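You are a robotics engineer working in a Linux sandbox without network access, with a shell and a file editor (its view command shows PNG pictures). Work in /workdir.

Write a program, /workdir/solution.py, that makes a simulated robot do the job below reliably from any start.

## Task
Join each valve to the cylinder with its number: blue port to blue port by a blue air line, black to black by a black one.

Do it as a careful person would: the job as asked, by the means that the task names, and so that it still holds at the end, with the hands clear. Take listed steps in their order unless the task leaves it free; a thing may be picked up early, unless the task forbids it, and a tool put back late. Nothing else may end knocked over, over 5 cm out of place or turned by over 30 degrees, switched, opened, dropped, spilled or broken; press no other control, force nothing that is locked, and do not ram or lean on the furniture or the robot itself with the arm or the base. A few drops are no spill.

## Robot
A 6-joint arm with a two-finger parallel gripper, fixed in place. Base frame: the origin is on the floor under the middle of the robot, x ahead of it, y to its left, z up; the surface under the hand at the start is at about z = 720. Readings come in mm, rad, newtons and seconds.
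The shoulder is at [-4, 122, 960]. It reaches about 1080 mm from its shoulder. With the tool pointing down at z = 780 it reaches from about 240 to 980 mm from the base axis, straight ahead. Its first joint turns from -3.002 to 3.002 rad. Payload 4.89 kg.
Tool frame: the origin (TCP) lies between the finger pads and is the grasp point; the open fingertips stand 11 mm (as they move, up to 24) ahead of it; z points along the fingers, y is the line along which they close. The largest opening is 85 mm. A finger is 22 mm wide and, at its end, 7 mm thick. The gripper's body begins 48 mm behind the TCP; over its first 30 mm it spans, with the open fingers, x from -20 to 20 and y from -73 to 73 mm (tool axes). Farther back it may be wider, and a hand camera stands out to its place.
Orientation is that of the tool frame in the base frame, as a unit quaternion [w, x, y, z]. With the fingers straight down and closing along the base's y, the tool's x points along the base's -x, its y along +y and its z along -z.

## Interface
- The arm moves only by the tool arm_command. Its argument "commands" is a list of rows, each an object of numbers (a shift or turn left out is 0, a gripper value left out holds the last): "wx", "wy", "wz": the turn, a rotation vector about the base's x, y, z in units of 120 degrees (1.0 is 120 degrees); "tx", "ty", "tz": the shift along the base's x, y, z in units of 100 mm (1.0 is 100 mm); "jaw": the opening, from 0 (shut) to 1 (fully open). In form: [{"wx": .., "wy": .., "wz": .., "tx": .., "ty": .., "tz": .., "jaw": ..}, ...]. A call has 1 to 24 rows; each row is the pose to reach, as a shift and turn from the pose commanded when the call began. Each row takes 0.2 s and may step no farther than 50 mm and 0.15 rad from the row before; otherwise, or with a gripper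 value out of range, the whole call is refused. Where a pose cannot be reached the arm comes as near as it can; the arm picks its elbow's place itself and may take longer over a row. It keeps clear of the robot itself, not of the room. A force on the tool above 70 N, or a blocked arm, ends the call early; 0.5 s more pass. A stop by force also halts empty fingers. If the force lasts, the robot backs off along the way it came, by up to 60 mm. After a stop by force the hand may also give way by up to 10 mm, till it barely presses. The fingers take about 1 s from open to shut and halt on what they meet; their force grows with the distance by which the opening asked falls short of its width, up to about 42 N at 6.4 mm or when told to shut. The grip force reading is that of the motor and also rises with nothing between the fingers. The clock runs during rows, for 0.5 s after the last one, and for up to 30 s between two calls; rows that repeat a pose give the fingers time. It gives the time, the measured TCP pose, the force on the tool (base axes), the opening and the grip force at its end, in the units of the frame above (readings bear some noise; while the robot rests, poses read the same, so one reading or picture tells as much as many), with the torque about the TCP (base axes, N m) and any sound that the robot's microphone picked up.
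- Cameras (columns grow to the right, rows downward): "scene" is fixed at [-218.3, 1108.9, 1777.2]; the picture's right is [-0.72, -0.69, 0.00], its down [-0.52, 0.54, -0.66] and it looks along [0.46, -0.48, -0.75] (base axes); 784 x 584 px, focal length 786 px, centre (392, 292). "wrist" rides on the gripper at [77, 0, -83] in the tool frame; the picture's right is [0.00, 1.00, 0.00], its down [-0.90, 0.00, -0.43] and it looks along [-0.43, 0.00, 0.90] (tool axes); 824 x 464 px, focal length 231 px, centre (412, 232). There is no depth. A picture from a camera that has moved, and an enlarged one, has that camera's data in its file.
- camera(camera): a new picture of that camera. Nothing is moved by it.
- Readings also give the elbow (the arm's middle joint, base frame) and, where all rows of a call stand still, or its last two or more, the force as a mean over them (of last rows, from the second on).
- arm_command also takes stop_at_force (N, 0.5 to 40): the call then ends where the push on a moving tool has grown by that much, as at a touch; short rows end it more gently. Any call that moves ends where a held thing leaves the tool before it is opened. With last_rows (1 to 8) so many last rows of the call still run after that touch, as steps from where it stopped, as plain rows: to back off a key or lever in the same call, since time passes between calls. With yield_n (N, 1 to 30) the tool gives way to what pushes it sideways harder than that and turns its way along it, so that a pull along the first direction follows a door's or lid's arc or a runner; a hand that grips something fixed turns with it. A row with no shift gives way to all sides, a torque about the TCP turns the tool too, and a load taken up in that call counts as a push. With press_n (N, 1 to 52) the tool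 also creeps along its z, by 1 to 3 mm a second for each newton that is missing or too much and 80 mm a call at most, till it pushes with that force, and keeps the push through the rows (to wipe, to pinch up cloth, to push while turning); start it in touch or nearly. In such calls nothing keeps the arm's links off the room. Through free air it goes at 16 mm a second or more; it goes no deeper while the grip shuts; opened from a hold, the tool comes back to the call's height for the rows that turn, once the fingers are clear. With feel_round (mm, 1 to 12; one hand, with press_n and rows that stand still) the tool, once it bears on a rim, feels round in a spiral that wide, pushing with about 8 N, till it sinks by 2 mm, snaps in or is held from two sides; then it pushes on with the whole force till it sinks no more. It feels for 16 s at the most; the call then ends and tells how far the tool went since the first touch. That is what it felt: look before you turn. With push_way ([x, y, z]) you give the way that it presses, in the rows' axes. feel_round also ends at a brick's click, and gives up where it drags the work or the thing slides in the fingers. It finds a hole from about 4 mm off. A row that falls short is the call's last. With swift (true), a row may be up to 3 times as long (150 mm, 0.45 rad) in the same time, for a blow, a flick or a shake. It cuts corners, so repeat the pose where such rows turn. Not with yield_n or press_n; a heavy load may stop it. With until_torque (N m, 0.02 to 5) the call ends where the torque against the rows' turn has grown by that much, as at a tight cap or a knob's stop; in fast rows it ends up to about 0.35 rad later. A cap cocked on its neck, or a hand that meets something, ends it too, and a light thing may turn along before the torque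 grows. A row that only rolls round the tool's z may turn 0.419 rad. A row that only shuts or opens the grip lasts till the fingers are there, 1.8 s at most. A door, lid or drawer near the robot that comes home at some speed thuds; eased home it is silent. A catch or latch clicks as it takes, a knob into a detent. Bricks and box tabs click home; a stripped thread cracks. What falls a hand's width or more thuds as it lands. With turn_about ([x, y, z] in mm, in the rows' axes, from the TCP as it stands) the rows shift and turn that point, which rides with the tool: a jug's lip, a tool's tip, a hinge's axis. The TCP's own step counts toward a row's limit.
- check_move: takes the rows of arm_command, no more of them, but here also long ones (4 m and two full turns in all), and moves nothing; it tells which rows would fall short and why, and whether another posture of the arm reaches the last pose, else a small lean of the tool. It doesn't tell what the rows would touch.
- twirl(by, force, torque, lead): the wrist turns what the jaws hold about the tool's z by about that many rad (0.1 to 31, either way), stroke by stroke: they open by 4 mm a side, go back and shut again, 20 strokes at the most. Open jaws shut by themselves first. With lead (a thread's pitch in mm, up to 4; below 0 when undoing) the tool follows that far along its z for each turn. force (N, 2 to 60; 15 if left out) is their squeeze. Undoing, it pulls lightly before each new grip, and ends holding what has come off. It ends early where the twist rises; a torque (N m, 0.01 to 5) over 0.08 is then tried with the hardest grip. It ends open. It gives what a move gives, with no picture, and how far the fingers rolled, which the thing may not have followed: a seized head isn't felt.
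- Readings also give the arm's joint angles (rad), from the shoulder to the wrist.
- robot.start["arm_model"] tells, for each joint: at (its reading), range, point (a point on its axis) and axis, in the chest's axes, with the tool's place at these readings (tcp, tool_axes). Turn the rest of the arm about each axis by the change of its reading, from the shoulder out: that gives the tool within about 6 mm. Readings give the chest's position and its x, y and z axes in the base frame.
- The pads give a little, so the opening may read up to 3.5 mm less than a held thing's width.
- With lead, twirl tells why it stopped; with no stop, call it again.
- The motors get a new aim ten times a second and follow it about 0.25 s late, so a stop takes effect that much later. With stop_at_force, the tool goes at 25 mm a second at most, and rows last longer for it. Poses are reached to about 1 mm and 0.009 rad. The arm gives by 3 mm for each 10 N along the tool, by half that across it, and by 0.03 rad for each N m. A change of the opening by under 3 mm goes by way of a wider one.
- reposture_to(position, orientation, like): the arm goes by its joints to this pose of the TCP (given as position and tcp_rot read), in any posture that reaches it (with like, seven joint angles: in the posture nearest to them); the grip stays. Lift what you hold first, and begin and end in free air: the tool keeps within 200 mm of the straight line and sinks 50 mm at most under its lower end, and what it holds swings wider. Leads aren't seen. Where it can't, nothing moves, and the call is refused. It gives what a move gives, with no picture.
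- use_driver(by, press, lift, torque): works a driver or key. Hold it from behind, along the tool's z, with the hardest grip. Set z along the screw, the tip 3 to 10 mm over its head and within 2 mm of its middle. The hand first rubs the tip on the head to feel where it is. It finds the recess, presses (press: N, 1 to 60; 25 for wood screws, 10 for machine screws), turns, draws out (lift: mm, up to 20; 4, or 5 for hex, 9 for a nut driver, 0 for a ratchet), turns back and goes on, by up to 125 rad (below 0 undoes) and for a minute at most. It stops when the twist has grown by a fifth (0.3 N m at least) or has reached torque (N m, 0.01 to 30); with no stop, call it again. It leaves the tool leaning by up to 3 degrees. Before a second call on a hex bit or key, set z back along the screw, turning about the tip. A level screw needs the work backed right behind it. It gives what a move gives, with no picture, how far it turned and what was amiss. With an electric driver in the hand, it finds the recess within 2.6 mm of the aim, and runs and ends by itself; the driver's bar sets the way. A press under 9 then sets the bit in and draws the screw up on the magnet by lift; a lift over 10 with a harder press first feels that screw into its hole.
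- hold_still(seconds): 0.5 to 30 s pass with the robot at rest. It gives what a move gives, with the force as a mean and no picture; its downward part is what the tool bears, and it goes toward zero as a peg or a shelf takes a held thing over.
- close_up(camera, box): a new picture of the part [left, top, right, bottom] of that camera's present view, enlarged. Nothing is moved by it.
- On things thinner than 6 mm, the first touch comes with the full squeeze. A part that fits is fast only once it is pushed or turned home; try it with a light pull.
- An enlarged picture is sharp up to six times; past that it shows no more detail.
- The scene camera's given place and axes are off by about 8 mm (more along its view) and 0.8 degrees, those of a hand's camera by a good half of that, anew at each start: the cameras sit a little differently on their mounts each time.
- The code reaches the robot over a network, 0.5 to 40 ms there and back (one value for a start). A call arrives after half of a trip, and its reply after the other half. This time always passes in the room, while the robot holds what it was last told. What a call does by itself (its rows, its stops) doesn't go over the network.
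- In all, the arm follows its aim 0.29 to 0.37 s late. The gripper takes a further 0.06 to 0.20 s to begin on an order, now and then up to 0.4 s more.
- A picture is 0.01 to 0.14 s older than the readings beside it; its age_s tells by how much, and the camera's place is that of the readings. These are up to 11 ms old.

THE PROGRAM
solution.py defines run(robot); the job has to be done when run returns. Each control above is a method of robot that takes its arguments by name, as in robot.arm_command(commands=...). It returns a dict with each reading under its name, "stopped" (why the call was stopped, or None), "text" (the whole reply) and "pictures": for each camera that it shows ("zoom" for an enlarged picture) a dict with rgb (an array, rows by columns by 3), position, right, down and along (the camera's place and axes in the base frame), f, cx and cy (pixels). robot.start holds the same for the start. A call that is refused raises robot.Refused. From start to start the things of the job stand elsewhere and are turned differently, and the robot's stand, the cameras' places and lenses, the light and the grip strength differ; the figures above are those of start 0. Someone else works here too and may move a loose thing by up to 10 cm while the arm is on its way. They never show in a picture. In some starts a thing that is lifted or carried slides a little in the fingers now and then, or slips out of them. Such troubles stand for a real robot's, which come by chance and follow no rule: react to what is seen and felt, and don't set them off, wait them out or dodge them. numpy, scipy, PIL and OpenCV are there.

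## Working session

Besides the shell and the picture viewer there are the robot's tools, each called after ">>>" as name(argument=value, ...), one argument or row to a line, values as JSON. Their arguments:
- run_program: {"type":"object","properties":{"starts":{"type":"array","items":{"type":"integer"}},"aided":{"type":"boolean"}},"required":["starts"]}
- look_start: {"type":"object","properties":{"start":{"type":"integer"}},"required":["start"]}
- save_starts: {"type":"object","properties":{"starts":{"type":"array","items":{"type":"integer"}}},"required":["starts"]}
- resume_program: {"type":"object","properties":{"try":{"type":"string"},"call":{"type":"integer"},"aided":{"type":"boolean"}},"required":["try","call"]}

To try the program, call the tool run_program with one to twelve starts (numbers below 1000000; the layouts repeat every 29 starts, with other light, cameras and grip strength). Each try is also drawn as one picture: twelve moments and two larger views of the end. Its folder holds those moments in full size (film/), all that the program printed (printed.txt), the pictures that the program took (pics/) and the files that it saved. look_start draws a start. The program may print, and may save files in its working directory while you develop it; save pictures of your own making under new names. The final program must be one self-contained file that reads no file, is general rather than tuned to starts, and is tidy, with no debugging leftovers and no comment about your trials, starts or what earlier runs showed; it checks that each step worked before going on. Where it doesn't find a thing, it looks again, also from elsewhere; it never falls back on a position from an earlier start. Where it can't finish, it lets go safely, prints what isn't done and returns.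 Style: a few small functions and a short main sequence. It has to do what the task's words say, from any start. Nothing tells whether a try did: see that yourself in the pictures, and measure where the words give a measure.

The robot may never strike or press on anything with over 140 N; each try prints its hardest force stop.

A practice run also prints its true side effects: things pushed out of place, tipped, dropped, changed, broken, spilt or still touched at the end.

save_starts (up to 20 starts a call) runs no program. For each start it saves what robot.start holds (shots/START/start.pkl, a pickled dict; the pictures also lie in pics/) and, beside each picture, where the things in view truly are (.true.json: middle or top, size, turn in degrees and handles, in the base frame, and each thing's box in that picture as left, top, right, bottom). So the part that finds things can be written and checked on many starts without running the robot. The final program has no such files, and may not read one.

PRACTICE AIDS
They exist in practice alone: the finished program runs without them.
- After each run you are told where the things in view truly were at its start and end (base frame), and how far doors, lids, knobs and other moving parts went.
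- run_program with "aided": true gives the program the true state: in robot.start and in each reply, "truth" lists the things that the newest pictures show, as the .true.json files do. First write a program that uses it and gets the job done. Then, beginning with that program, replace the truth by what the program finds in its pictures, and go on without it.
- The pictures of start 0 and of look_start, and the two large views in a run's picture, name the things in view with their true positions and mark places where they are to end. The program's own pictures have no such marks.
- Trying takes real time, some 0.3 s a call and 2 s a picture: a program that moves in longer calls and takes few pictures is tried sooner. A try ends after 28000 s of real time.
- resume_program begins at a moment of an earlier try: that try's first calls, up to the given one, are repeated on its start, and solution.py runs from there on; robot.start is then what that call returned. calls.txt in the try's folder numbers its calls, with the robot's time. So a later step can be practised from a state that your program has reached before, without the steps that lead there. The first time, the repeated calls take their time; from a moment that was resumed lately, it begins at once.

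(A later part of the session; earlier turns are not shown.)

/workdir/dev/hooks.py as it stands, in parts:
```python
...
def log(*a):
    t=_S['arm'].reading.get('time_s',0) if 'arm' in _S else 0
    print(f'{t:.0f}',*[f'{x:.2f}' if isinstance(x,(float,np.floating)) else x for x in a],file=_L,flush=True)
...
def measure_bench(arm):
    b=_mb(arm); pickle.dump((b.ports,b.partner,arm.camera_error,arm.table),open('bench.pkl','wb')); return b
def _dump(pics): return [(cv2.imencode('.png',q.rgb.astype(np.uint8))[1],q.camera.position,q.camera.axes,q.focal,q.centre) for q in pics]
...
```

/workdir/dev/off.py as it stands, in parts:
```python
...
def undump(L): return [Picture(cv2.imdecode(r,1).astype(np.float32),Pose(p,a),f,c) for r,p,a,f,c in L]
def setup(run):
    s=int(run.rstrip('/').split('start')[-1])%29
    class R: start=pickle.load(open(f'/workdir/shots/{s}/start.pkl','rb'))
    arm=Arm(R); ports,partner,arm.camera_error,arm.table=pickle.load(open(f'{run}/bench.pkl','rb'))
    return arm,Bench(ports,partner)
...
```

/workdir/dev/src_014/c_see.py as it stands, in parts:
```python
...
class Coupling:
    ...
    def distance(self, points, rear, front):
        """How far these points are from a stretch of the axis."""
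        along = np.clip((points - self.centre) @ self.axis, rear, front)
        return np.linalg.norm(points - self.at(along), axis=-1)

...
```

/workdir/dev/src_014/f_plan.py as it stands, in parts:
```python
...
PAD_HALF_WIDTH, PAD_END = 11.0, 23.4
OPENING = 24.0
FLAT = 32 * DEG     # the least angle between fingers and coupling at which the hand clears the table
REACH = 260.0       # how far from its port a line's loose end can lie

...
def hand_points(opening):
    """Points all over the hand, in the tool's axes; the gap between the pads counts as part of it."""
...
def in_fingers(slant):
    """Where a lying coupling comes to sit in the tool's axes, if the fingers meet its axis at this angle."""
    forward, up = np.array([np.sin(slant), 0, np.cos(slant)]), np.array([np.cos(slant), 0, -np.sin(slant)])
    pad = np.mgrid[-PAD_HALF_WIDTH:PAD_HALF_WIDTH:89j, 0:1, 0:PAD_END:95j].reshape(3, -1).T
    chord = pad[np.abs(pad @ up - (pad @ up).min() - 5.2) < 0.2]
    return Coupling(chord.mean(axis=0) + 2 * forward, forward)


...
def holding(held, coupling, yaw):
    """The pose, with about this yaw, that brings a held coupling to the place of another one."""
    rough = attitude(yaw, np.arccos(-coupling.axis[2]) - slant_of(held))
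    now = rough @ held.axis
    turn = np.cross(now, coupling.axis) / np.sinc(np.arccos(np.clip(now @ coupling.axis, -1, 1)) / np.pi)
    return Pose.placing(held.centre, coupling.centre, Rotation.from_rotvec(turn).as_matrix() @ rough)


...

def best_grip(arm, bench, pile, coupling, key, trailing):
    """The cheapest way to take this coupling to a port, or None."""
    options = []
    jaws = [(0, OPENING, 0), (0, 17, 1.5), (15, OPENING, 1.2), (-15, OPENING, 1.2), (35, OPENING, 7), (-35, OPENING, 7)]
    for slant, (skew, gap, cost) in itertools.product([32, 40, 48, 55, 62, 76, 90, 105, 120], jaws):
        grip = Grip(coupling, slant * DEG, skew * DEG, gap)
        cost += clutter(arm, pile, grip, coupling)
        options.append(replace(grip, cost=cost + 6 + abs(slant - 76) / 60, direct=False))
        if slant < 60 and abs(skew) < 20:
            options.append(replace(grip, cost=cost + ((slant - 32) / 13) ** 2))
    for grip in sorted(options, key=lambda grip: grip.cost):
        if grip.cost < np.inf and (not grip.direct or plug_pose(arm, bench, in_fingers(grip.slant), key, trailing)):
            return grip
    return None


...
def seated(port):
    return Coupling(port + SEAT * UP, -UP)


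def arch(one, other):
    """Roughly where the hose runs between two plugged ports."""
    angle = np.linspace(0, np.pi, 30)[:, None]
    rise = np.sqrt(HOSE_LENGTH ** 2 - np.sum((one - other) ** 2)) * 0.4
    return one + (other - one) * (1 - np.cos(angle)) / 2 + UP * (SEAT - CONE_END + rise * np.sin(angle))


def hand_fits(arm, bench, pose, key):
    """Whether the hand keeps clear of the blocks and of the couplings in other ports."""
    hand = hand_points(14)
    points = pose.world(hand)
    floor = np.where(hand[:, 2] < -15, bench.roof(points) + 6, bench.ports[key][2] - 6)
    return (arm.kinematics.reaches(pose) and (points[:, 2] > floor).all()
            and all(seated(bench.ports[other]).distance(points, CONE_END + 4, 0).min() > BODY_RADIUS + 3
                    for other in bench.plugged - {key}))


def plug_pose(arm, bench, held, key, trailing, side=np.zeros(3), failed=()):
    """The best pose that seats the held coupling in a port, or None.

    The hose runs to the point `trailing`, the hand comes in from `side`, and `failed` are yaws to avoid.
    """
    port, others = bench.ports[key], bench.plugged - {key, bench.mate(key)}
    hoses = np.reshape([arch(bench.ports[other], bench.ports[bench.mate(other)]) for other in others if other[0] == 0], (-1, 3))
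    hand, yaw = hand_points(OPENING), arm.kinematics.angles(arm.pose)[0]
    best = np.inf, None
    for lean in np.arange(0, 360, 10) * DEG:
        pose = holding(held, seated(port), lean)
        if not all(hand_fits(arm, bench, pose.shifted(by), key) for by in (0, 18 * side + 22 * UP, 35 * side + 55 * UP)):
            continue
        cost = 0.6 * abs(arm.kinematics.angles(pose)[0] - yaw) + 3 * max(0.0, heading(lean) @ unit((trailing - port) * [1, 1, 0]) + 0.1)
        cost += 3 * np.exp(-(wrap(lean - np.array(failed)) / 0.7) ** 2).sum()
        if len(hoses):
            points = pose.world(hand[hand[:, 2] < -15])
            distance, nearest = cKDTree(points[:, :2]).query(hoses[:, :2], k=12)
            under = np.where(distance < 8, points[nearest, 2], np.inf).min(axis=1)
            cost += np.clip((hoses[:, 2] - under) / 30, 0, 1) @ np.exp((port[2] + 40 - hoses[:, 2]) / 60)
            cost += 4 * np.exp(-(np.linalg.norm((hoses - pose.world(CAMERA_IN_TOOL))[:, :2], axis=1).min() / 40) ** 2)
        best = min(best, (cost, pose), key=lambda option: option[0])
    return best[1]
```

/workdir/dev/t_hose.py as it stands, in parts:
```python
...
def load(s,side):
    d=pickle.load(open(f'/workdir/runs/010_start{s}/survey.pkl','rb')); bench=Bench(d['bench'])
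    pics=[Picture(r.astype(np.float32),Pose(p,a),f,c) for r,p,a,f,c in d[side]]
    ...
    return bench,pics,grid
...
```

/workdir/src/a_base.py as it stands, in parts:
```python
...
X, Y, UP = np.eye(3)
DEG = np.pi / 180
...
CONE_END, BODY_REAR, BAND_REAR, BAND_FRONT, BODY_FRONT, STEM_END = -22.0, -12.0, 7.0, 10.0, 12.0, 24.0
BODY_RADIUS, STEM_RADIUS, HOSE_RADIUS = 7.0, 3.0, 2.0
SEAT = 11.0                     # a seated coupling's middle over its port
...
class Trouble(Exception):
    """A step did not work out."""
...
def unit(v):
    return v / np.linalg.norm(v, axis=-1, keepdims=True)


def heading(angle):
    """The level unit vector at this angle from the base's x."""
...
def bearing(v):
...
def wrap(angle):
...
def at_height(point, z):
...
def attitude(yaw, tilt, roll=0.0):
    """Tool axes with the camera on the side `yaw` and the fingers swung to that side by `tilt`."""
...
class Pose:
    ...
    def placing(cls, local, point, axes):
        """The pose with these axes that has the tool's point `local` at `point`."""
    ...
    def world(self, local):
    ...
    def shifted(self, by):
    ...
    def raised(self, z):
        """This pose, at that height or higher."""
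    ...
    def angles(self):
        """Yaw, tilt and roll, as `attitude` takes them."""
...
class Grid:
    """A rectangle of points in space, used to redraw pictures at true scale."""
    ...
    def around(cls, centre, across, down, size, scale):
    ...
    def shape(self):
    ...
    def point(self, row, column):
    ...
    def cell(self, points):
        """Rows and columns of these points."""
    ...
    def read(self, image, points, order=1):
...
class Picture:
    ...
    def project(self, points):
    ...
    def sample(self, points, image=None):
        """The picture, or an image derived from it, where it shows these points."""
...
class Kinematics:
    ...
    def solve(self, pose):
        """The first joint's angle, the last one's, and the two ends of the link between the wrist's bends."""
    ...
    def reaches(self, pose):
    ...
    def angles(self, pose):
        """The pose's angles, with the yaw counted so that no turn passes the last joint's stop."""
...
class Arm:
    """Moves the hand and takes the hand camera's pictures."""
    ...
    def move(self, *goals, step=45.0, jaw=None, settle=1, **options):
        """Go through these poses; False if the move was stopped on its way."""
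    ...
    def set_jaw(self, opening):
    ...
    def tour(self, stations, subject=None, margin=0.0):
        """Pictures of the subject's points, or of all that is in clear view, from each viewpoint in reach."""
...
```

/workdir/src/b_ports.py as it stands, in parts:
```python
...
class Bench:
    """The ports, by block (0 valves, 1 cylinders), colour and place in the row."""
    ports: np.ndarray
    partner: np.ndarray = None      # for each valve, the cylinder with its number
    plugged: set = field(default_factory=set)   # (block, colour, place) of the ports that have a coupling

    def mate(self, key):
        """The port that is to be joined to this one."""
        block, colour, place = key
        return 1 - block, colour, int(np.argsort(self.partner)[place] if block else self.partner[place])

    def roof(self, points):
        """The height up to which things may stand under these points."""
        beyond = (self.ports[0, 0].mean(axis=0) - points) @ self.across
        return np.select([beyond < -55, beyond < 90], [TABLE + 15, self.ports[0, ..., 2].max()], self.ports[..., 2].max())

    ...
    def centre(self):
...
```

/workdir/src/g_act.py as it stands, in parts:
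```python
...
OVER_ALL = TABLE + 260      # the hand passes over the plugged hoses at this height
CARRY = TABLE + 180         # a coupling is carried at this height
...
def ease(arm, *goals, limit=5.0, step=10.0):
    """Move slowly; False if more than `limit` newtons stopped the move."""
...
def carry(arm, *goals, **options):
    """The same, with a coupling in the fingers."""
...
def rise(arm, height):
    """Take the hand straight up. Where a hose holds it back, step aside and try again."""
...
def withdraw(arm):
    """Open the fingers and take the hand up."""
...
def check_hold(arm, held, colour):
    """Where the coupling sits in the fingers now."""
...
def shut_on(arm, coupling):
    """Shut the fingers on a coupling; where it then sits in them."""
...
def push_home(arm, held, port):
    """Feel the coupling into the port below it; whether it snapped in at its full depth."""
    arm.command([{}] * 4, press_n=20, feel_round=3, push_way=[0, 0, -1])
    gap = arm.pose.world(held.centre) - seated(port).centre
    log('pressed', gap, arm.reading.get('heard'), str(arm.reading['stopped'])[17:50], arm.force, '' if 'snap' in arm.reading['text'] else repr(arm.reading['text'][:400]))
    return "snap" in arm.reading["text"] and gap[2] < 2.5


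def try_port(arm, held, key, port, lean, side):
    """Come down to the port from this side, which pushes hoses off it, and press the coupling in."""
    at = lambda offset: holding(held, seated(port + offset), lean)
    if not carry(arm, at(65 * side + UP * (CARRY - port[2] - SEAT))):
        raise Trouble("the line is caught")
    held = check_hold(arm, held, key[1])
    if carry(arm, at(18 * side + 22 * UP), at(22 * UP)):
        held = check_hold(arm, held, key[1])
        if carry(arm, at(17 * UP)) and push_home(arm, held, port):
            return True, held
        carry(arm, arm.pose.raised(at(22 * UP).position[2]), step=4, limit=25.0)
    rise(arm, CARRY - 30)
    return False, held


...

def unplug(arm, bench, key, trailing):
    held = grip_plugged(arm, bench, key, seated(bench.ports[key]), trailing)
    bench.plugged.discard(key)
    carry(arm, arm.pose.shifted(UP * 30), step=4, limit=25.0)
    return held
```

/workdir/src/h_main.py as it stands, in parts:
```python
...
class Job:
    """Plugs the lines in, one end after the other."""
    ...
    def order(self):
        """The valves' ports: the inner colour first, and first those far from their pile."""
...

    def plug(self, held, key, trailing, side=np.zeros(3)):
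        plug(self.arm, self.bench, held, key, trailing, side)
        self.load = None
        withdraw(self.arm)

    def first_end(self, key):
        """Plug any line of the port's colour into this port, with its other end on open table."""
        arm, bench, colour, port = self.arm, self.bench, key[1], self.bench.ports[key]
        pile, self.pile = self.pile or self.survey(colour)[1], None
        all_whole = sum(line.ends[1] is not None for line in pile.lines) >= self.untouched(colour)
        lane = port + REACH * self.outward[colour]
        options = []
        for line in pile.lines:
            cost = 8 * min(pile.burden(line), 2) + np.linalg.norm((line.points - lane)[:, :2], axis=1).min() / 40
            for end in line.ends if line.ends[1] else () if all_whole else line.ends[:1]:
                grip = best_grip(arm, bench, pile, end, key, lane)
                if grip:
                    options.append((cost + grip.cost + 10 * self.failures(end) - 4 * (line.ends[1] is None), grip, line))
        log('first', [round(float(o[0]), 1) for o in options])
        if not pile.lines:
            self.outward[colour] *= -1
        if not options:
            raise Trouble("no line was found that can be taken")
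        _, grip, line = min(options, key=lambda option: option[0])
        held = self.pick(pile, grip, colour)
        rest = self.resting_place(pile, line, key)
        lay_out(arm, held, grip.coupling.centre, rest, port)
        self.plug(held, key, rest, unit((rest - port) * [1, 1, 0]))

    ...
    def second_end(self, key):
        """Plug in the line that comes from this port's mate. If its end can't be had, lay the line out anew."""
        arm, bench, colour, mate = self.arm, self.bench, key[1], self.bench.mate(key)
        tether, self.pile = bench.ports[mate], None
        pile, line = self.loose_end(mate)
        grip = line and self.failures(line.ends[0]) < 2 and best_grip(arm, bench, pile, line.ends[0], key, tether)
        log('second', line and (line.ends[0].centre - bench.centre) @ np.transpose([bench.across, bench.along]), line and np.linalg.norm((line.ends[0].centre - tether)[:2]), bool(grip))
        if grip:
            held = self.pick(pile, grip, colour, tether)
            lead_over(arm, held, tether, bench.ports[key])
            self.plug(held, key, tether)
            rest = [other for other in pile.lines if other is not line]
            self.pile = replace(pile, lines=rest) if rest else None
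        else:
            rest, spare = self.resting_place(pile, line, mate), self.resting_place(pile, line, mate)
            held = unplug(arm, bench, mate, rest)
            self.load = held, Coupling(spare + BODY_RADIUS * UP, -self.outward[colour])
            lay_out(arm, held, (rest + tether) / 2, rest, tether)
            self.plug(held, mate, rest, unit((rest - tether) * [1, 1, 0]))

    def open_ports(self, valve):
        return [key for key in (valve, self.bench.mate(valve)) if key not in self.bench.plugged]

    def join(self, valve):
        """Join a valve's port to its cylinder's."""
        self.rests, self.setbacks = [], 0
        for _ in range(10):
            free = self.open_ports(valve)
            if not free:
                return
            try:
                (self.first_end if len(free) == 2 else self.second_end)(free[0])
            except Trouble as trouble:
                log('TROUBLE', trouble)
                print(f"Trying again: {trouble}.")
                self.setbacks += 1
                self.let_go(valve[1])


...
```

View /workdir/dev/v.png

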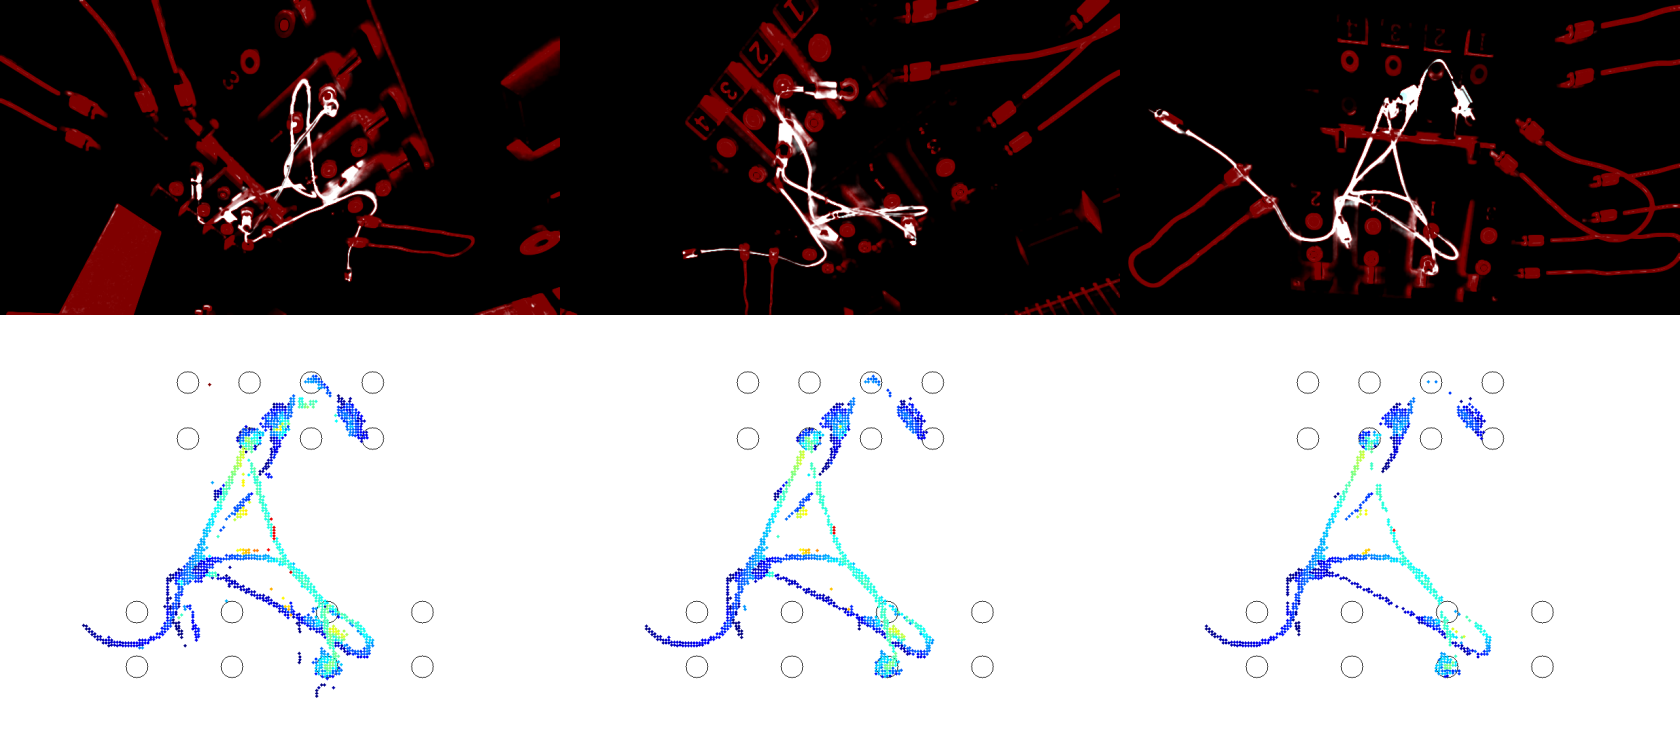

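```bash
cd /workdir; rm -rf dev/src_015; cp -r src dev/src_015; cat > src/e_web.py <<'E'
# ---------------------------------------------------------------- the hoses over the blocks

WEB_VIEWS = [(-135, -26), (-50, -26), (0, 7), (50, -26), (135, -26)]    # yaw and tilt in degrees


def photograph_bench(arm, bench):
    sides = [(bearing(-bench.centre) + yaw * DEG, tilt * DEG) for yaw, tilt in WEB_VIEWS]
    return arm.tour([(bench.centre + 30 * UP - 90 * tilt * heading(yaw), 370, yaw, tilt) for yaw, tilt in sides],
                    bench.ports + 30 * UP, 45)


def changes(picture, bench):
    """Two images: where a hose shows that the bare bench lacks, and where one may be."""
    bare = min(bench.bare, key=lambda view: np.linalg.norm(view.camera.position - picture.camera.position))
    rows, columns = np.indices(picture.rgb.shape[:2]) + 0.5
    rays = np.dstack([(np.dstack([columns, rows]) - picture.centre) / picture.focal, np.ones_like(rows)]) @ picture.camera.axes.T
    points = picture.camera.position + rays * (bench.centre[2] - picture.camera.position[2]) / np.minimum(rays[..., 2:], -0.1)
    now, before = (np.log(cv2.GaussianBlur(rgb, (0, 0), 0.6) + 15) for rgb in (picture.rgb, bare.sample(points)))
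    before += np.median(now - before, axis=(0, 1))
    square, usual = np.ones((3, 3), np.uint8), np.percentile(now, 70, axis=(0, 1))
    black = np.clip(((usual - now).min(axis=2) - 0.45) / 0.3, 0, 1)
    blue = np.clip(((now - usual) @ [-1, 0, 1] - 0.35) / 0.3, 0, 1)
    darker = (cv2.erode(before, square) - now).min(axis=2)
    bluer = now @ [-1, 0, 1] - cv2.dilate(before @ [-1, 0, 1], square)
    return np.clip(np.maximum(black * darker, blue * bluer) / 0.35, 0, 1), cv2.dilate(np.maximum(black, blue), square)


def read_web(pictures, bench):
    """Points, 2 mm apart, in all that has come to be over the blocks since they were bare."""
    floor = Grid.around(bench.centre, bench.along, bench.across, (400, 320), 0.5).points()
    points = np.concatenate([floor.reshape(-1, 3) + height * UP for height in range(-10, 200, 2)])
    votes = np.zeros(len(points))
    for picture in pictures:
        shows, may = changes(picture, bench)
        pixels = picture.project(points).T[::-1] - 0.5
        keep = ndimage.map_coordinates(may, pixels, order=1, cval=1.0) > 0.5
        points, votes = points[keep], votes[keep] + ndimage.map_coordinates(shows, pixels[:, keep], order=1)
    return points[votes > 0.45 * len(pictures)]


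def column(points, port, radius, low, high):
    """Those of the points that lie over a port, between these heights."""
    offset = points - port
    return points[(np.hypot(offset[:, 0], offset[:, 1]) < radius) & (offset[:, 2] > low) & (offset[:, 2] < high)]
E
python3 - <<'E'
import re
def sub(f,a,b):
    s=open(f).read(); assert s.count(a)==1,(f,a,s.count(a)); open(f,'w').write(s.replace(a,b))
sub('src/b_ports.py',"""of the ports that have a coupling
""","""of the ports that have a coupling
    bare: list = None               # pictures from before any line was plugged in
    web: np.ndarray = field(default_factory=lambda: np.zeros((0, 3)))   # points in the plugged hoses
""")
s=open('src/f_plan.py').read()
s=s[:s.index('def arch(')]+'''def hand_fits(arm, bench, pose, key):
    """Whether the hand keeps clear of the blocks and of the couplings in other ports."""
    hand = hand_points(14)
    points = pose.world(hand)
    floor = np.where(hand[:, 2] < -15, bench.roof(points) + 6, bench.ports[key][2] - 6)
    low = points[points[:, 2] < bench.centre[2] + 50]
    return (arm.kinematics.reaches(pose) and (points[:, 2] > floor).all()
            and all(seated(bench.ports[other]).distance(low, CONE_END + 4, 0).min() > BODY_RADIUS + 3
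                    for other in bench.plugged - {key}))


def leans(arm, bench, held, key):
    """The sides to which the hand can lean while the held coupling goes into this port."""
    poses = {lean: holding(held, seated(bench.ports[key]), lean) for lean in np.arange(0, 360, 10) * DEG}
    return (lean for lean, pose in poses.items() if hand_fits(arm, bench, pose, key) and arm.kinematics.reaches(pose.shifted(130 * UP)))


def underside(held):
    """A function that tells how far points lie above the hand's underside, with the held coupling upright at the origin."""
    points = holding(held, Coupling(np.zeros(3), -UP), 0.0).world(hand_points(14))
    grid = Grid.around(np.zeros(3), X, Y, (480, 480), 0.25)
    heights = np.full(grid.shape, 1e3)
    np.minimum.at(heights, tuple(np.clip(np.rint(grid.cell(points)), 0, grid.shape[0] - 1).astype(int)), points[:, 2])
    heights = ndimage.minimum_filter(heights, 3)
    return lambda others: others[..., 2] - grid.read(heights, others, 0)


def from_stretch(points, start, end):
    """How far these points are from a straight stretch, seen from above."""
    share = np.clip((points - start)[:, :2] @ (end - start)[:2] / (np.sum((end - start)[:2] ** 2) + 1e-9), 0, 1)
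    return np.linalg.norm((points - start - np.outer(share, end - start))[:, :2], axis=1)


def best_approach(arm, bench, held, key, trailing, failed=()):
    """The hand's lean, and from what offset the coupling comes in level over the port; or None.

    A hose under the coupling is pressed onto the port and one at the stem's height is dragged onto it,
    but a higher one is pushed aside on the level way. The held hose runs to the point `trailing`.
    """
    port = bench.ports[key]
    others = np.reshape([bench.ports[other] for other in bench.plugged - {key}], (-1, 3)) - port
    hoses = column(bench.web, port, 200, 0, 300)[::3] - port
    for other in others:
        hoses = hoses[(from_stretch(hoses, other, other) > 11) | (hoses[:, 2] > other[2] + SEAT - CONE_END)]
    offsets = np.array([np.zeros(3), *[length * heading(way * DEG) for length in (14, 28, 45, 70) for way in range(0, 360, 30)]])
    offsets = [offset for offset in offsets if (from_stretch(others, offset, 0 * offset) > 20).all()]
    near = lambda distance, reach: np.exp(-(distance / reach) ** 4).sum()
    risks = [0.5 * near(from_stretch(hoses, offset, offset), 12) + 0.5 * near(from_stretch(hoses[hoses[:, 2] < 20], offset, 0 * offset), 8)
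             + np.linalg.norm(offset) / 50 + sum(4 * np.exp(-np.sum((offset - other) ** 2) / 900) for _, other in failed)
             for offset in offsets]
    depth, weights = underside(held), np.exp(-np.linalg.norm(hoses, axis=1) / 90) / 6
    yaw, options = arm.kinematics.angles(arm.pose)[0], []
    for lean in leans(arm, bench, held, key):
        cost = (0.6 * abs(arm.kinematics.angles(holding(held, seated(port), lean))[0] - yaw)
                + 3 * max(0.0, heading(lean) @ unit((trailing - port) * [1, 1, 0]) + 0.1)
                + sum(1.5 * np.exp(-(wrap(lean - other) / 0.7) ** 2) for other, _ in failed))
        pressed = np.clip(depth((hoses - SEAT * UP - np.array(offsets)[:, None]) @ Rotation.from_rotvec(lean * UP).as_matrix()) / 30, 0, 2) @ weights
        options += [(cost + 0.4 * pressed[0] + total, lean, offset) for total, offset in zip(0.6 * pressed + risks, offsets)]
    for cost, lean, offset in sorted(options, key=lambda option: option[0]):
        pose = holding(held, seated(port + LEVEL * UP), lean)
        if all(hand_fits(arm, bench, pose.shifted(by), key) for by in np.linspace(offset, 0 * offset, 5, endpoint=False)):
            log('approach', cost, np.round(risks[0], 1), np.round(min(risks), 1))
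            return lean, offset
    return None
'''
s=s.replace("(not grip.direct or plug_pose(arm, bench, in_fingers(grip.slant), key, trailing))","(not grip.direct or any(map(np.isfinite, leans(arm, bench, in_fingers(grip.slant), key))))")
s=s.replace("def best_grip(arm, bench, pile, coupling, key, trailing):","def best_grip(arm, bench, pile, coupling, key):")
s=s.replace("""REACH = 260.0 ""","""LEVEL = 17.0        # how far over its seat a coupling comes in to its port
REACH = 260.0 """)
open('src/f_plan.py','w').write(s)
s=open('src/g_act.py').read()
s=s[:s.index('def try_port(')]+'''def try_port(arm, bench, held, key, lean, offset):
    """Come down beside the port, go over it and press the coupling in."""
    port = bench.ports[key]
    at = lambda offset: holding(held, seated(port + offset), lean)
    top = np.clip(np.percentile([*bench.web[:, 2], 0], 99.7) - port[2] + 30, 125, 190)
    if not carry(arm, at(offset + top * UP)):
        raise Trouble("the line is caught")
    held = check_hold(arm, held, key[1])
    if carry(arm, at(offset + LEVEL * UP), at(offset + LEVEL * UP), at(LEVEL * UP)):
        held = check_hold(arm, held, key[1])
        if carry(arm, at(LEVEL * UP)) and push_home(arm, held, port):
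            return True, held
        carry(arm, arm.pose.raised(at(22 * UP).position[2]), step=4, limit=25.0)
    rise(arm, CARRY - 30)
    return False, held


def plug(arm, bench, held, key, trailing):
    """Push the held coupling home in its port. If it won't go in, come from other sides."""
    failed = []
    while len(failed) < 3 and (approach := best_approach(arm, bench, held, key, trailing, failed)):
        log('plug', key, round(wrap(approach[0] - bearing(bench.across)) / DEG), approach[1] @ np.transpose([bench.along, bench.across]))
        done, held = try_port(arm, bench, held, key, *approach)
        if done:
            bench.plugged.add(key)
            return
        failed.append(approach)
    raise Trouble("the coupling does not go into its port")


def grip_plugged(arm, bench, key, coupling, trailing):
    """Grip a coupling that stands in its port."""
    held = replace(in_fingers(FLAT), centre=in_fingers(FLAT).at(2.0))
    approach = best_approach(arm, bench, held, key, trailing)
    if approach is None:
        raise Trouble("the hand does not fit at the port")
    pose = holding(in_fingers(FLAT), coupling, approach[0]).shifted(2 * UP)
    back = pose.shifted(-60 * pose.axes[:, 2])
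    arm.move(back.raised(OVER_ALL), jaw=OPENING + 4, settle=0)
    if not ease(arm, back, pose, limit=8.0):
        raise Trouble("the hand does not get to the plugged coupling")
    return shut_on(arm, coupling)


'''+s[s.index('def unplug('):]
s=s.replace("gap[2] < 2.5","gap[2] < 3.2")
open('src/g_act.py','w').write(s)
sub('src/h_main.py',"""    def plug(self, held, key, trailing, side=np.zeros(3)):
        plug(self.arm, self.bench, held, key, trailing, side)""","""    def plug(self, held, key, trailing):
        plug(self.arm, self.bench, held, key, trailing)""")
sub('src/h_main.py',"best_grip(arm, bench, pile, end, key, lane)","best_grip(arm, bench, pile, end, key)")
sub('src/h_main.py',"best_grip(arm, bench, pile, line.ends[0], key, tether)","best_grip(arm, bench, pile, line.ends[0], key)")
sub('src/h_main.py',"self.plug(held, key, rest, unit((rest - port) * [1, 1, 0]))","self.plug(held, key, rest)")
sub('src/h_main.py',"self.plug(held, mate, rest, unit((rest - tether) * [1, 1, 0]))","self.plug(held, mate, rest)")
sub('src/h_main.py',"""        self.rests, self.setbacks = [], 0
""","""        self.rests, self.setbacks = [], 0
        self.map_hoses()
""")
sub('src/h_main.py',"""    def open_ports(self, valve):""","""    def map_hoses(self):
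        pictures = photograph_bench(self.arm, self.bench)
        self.bench.bare = self.bench.bare or pictures
        self.bench.web = read_web(pictures, self.bench)

    def open_ports(self, valve):""")
E
grep -n "held.at(2.0)" -B2 -A6 dev/src_015/g_act.py
```

```text
179-    """Grip a coupling that stands in its port."""
180-    held = in_fingers(FLAT)
181:    pose = plug_pose(arm, bench, replace(held, centre=held.at(2.0)), key, trailing)
182-    if pose is None:
183-        raise Trouble("the hand does not fit at the port")
184-    pose = pose.shifted(coupling.centre - seated(bench.ports[key]).centre)
185-    back = pose.shifted(-60 * pose.axes[:, 2])
186-    arm.move(back.raised(OVER_ALL), jaw=OPENING + 4, settle=0)
187-    if not ease(arm, back, pose, limit=8.0):
```

```bash
cd /workdir; python3 - <<'E'
def sub(f,a,b):
    s=open(f).read(); assert s.count(a)==1,(f,a,s.count(a)); open(f,'w').write(s.replace(a,b))
sub('src/f_plan.py',"any(map(np.isfinite, leans(arm, bench, in_fingers(grip.slant), key)))","any(leans(arm, bench, in_fingers(grip.slant), key))")
sub('src/f_plan.py',"for lean in np.arange(0, 360, 10) * DEG}","for lean in np.arange(5, 360, 10) * DEG}")
sub('src/g_act.py',"holding(in_fingers(FLAT), coupling, approach[0]).shifted(2 * UP)","holding(held, coupling, approach[0])")
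E
cat >> dev/hooks.py <<'E'
def _plan(P,bench,k=2):
    centre=bench.centre; im=np.full((280*k,360*k,3),255,np.uint8); P=P[np.argsort(P[:,2])]
    f=lambda p:(int(180*k+k*(p-centre)@bench.along),int(140*k-k*(p-centre)@bench.across))
    col=cv2.applyColorMap(np.clip((P[:,2]-centre[2]+10)*2.3,0,255).astype(np.uint8)[:,None],cv2.COLORMAP_JET)[:,0] if len(P) else []
    for p,c in zip(P,col): cv2.circle(im,f(p),2,tuple(int(x) for x in c),-1)
    for key in np.ndindex(2,2,4): cv2.circle(im,f(bench.ports[key]),8*k,(0,0,0) if key in bench.plugged else (255,0,255),1)
    return im
_rw=read_web
def read_web(pics,bench):
    w=_rw(pics,bench); n=_S['w']=_S.get('w',-1)+1
    pickle.dump((_dump(pics),set(bench.plugged)),open(f'web{n:02d}.pkl','wb')); cv2.imwrite(f'web{n:02d}.png',_plan(w,bench))
    log('web',n,len(pics),len(w),{''.join(map(str,k)):c for k in np.ndindex(2,2,4) if k not in bench.plugged and (c:=len(column(w,bench.ports[k],8.5,0,20)))})
    return w
E
cat > dev/e3.py <<'E'
def pinch(arm,bench,point,floor):
    close=bench.web[np.linalg.norm(bench.web-point,axis=1)<11]
    way=np.linalg.svd((close-close.mean(axis=0))[:,:2],full_matrices=False)[2][0]
    poses=[Pose.placing(PAD_END*UP,at_height(point,max(point[2]-8,floor)),attitude(bearing(way)+t,0)) for t in (0,np.pi)]
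    pose=min(poses,key=lambda p:abs(arm.kinematics.solve(p)[1]))
    arm.move(pose.raised(OVER_ALL),jaw=20,settle=0)
    ok=ease(arm,pose.shifted(30*UP),pose,limit=6.0)
    arm.set_jaw(0); log('pinch',ok,arm.opening,arm.force,arm.pose.position-pose.position)
def run(robot):
    arm=Arm(robot); job=Job(arm,measure_bench(arm)); bench=job.bench
    for valve in job.order()[:4]: job.join(valve)
    job.map_hoses(); uv=lambda p:(p-bench.centre)@np.transpose([bench.along,bench.across,UP])
    for k in range(6):
        best=None
        for key in [(b,0,p) for b in (1,0) for p in range(4)]:
            port=bench.ports[key]; P=column(bench.web,port,27,-1,30)
            if len(P)>15:
                d=np.linalg.norm((P-port)*[1,1,.6],axis=1); c=P[d.argmin()]; c=P[np.linalg.norm(P-c,axis=1)<6].mean(axis=0)
                if best is None or d.min()<best[0]: best=d.min(),key,c
        if best is None: break
        _,key,c=best; port=bench.ports[key]
        log('target',k,key,uv(c),c-port)
        pinch(arm,bench,c,port[2]+1); p=arm.pose
        gap=-bench.across*np.sign((port-bench.centre)@bench.across); out=bench.along*np.sign((port-bench.centre)@bench.along)
        goals=[[p.shifted(130*UP)],[p.shifted(25*UP),p.shifted(25*UP+60*gap),p.shifted(-15*UP+65*gap)],[p.shifted(60*UP),p.shifted(70*UP+120*out+40*gap)]][k%3]
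        ok=ease(arm,*goals,limit=3.5); log('moved',ok,uv(arm.pose.position-p.position+bench.centre),arm.opening,arm.force)
        withdraw(arm); job.map_hoses()
        log('now',np.sort(np.linalg.norm(bench.web-c,axis=1))[5])
E
./build.sh dev/hooks.py dev/e3.py; cat > dev/t10.py <<'E'
exec(open('/workdir/dev/off.py').read())
arm,bench=setup('/workdir/runs/015_start9')
E,P=[undump(pickle.load(open(f'/workdir/runs/{r}/ov.pkl','rb'))) for r in ('019_start9','020_start9')]
bench.bare=E; t=time.time(); bench.web=read_web(P,bench); print(time.time()-t,len(bench.web), len(read_web(E,bench)))
bench.plugged={(0,1,1),(1,1,2)}
for key in ((1,0,2),(1,0,1),(0,1,2)):
    t=time.time(); l,o=best_approach(arm,bench,in_fingers(FLAT),key,bench.ports[bench.mate(key)]); print(key,round(wrap(l-bearing(bench.across))/DEG),o@bench.along,o@bench.across,time.time()-t)
bench.web=np.zeros((0,3)); print(best_approach(arm,bench,in_fingers(FLAT),key,bench.ports[bench.mate(key)]))
E
python3 dev/t10.py
```

```text
1589 solution.py
1.11435866355896 5039 0
approach 6.72742238741196 18.0 1.7
(1, 0, 2) -110 11.69134075193143 43.454718402288925 0.0702064037322998
approach 0.6430272686501374 0.0 0.0
(1, 0, 1) -90 0.0 0.0 0.08559441566467285
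approach 0.5361581178326642 0.0 0.0
(0, 1, 2) -70 0.0 0.0 0.06903362274169922
approach 0.05235987755982983 0.0 0.0
(np.float64(3.0543261909900767), array([0., 0., 0.]))
```

>>> run_program(
  starts=[7,15,9],
)

```text
start 7: the program ran to its end; ended at 1026 s after 386 calls; force stops 0; side effects: none; picture: runs/021_start7/film.png
truly, at the start (base frame, mm): air line middle [378.0, 762.0, 723.0]; hose coupling middle [445.0, 661.0, 727.0], turned 45.0 degrees; hose coupling middle [477.0, 692.0, 727.0], turned -137.0 degrees; air line middle [270.0, 732.0, 723.0]; hose coupling middle [366.0, 658.0, 727.0], turned 64.0 degrees; hose coupling middle [386.0, 698.0, 727.0], turned -118.0 degrees; air line middle [222.0, 671.0, 723.0]; hose coupling middle [306.0, 585.0, 727.0], turned 56.0 degrees; hose coupling middle [332.0, 621.0, 727.0], turned -126.0 degrees; air line middle [443.0, 838.0, 723.0]; hose coupling middle [523.0, 748.0, 727.0], turned 53.0 degrees; hose coupling middle [551.0, 783.0, 727.0], turned -129.0 degrees; air line middle [646.0, 147.0, 717.0]; hose coupling middle [592.0, 256.0, 727.0], turned 14.0 degrees; hose coupling middle [636.0, 266.0, 727.0], turned 13.0 degrees; air line middle [860.0, 278.0, 723.0]
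truly, at the end (base frame, mm): air line middle [378.0, 762.0, 723.0]; hose coupling middle [445.0, 661.0, 727.0], turned 45.0 degrees; hose coupling middle [477.0, 692.0, 727.0], turned -137.0 degrees; air line middle [270.0, 732.0, 723.0]; hose coupling middle [366.0, 658.0, 727.0], turned 64.0 degrees; hose coupling middle [386.0, 698.0, 727.0], turned -118.0 degrees; air line middle [222.0, 671.0, 723.0]; hose coupling middle [306.0, 585.0, 727.0], turned 56.0 degrees; hose coupling middle [332.0, 621.0, 727.0], turned -126.0 degrees; air line middle [443.0, 838.0, 723.0]; hose coupling middle [523.0, 748.0, 727.0], turned 53.0 degrees; hose coupling middle [551.0, 783.0, 727.0], turned -129.0 degrees; air line middle [619.0, 559.0, 807.0]; hose coupling middle [552.0, 464.0, 774.0], turned 56.0 degrees; hose coupling middle [579.0, 667.0, 780.0], turned -74.0 degrees; air line middle [632.0, 476.0, 787.0]

start 15: the program ran to its end; ended at 1409 s after 512 calls; force stops 1, the hardest at 70 N; side effects: none; picture: runs/021_start15/film.png
truly, at the start (base frame, mm): air line middle [200.0, 642.0, 723.0]; hose coupling middle [249.0, 531.0, 727.0], turned 74.0 degrees; hose coupling middle [286.0, 557.0, 727.0], turned -147.0 degrees; air line middle [64.0, 673.0, 724.0]; hose coupling middle [173.0, 613.0, 727.0], turned -111.0 degrees; hose coupling middle [180.0, 658.0, 727.0], turned -114.0 degrees; air line middle [35.0, 645.0, 724.0]; hose coupling middle [107.0, 548.0, 727.0], turned -136.0 degrees; hose coupling middle [138.0, 580.0, 727.0], turned -6.0 degrees; air line middle [300.0, 850.0, 723.0]; hose coupling middle [306.0, 729.0, 727.0], turned 15.0 degrees; hose coupling middle [350.0, 740.0, 727.0], turned -167.0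 degrees; air line middle [601.0, 181.0, 725.0]; hose coupling middle [482.0, 174.0, 727.0], turned 82.0 degrees; hose coupling middle [485.0, 216.0, 727.0], turned 75.0 degrees; air line middle [698.0, 306.0, 723.0]
truly, at the end (base frame, mm): air line middle [200.0, 642.0, 723.0]; hose coupling middle [249.0, 531.0, 727.0], turned 74.0 degrees; hose coupling middle [286.0, 557.0, 727.0], turned -147.0 degrees; air line middle [64.0, 673.0, 724.0]; hose coupling middle [173.0, 613.0, 727.0], turned -111.0 degrees; hose coupling middle [180.0, 658.0, 727.0], turned -114.0 degrees; air line middle [35.0, 645.0, 724.0]; hose coupling middle [107.0, 548.0, 727.0], turned -136.0 degrees; hose coupling middle [138.0, 580.0, 727.0], turned -6.0 degrees; air line middle [300.0, 850.0, 723.0]; hose coupling middle [306.0, 729.0, 727.0], turned 15.0 degrees; hose coupling middle [350.0, 740.0, 727.0], turned -167.0 degrees; air line middle [410.0, 501.0, 793.0]; hose coupling middle [498.0, 535.0, 780.0], turned -139.0 degrees; hose coupling middle [406.0, 397.0, 774.0], turned 24.0 degrees; air line middle [414.0, 480.0, 791.0]
Trying again: the coupling does not go into its port.
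Trying again: the coupling does not go into its port.

start 9: the program ran to its end; ended at 1257 s after 467 calls; force stops 0; side effects: none; picture: runs/021_start9/film.png
truly, at the start (base frame, mm): air line middle [279.0, 697.0, 727.0]; hose coupling middle [294.0, 581.0, 727.0], turned 16.0 degrees; hose coupling middle [338.0, 591.0, 727.0], turned -168.0 degrees; air line middle [167.0, 770.0, 723.0]; hose coupling middle [257.0, 689.0, 727.0], turned 64.0 degrees; hose coupling middle [280.0, 727.0, 727.0], turned -122.0 degrees; air line middle [110.0, 610.0, 723.0]; hose coupling middle [203.0, 532.0, 727.0], turned 62.0 degrees; hose coupling middle [225.0, 571.0, 727.0], turned -120.0 degrees; air line middle [289.0, 786.0, 723.0]; hose coupling middle [368.0, 694.0, 727.0], turned 53.0 degrees; hose coupling middle [396.0, 729.0, 727.0], turned -130.0 degrees; air line middle [494.0, 153.0, 716.0]; hose coupling middle [454.0, 267.0, 727.0], turned 7.0 degrees; hose coupling middle [498.0, 272.0, 727.0], turned 7.0 degrees; air line middle [718.0, 400.0, 723.0]
truly, at the end (base frame, mm): air line middle [279.0, 697.0, 727.0]; hose coupling middle [294.0, 581.0, 727.0], turned 16.0 degrees; hose coupling middle [338.0, 591.0, 727.0], turned -168.0 degrees; air line middle [167.0, 770.0, 723.0]; hose coupling middle [257.0, 689.0, 727.0], turned 64.0 degrees; hose coupling middle [280.0, 727.0, 727.0], turned -122.0 degrees; air line middle [110.0, 610.0, 723.0]; hose coupling middle [203.0, 532.0, 727.0], turned 62.0 degrees; hose coupling middle [225.0, 571.0, 727.0], turned -120.0 degrees; air line middle [289.0, 786.0, 723.0]; hose coupling middle [368.0, 694.0, 727.0], turned 53.0 degrees; hose coupling middle [396.0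, 729.0, 727.0], turned -130.0 degrees; air line middle [470.0, 550.0, 812.0]; hose coupling middle [581.0, 523.0, 781.0], turned 171.0 degrees; hose coupling middle [379.0, 495.0, 774.0], turned 46.0 degrees; air line middle [529.0, 507.0, 792.0]
Trying again: the coupling does not go into its port.
Trying again: the coupling slipped out of the fingers.
```

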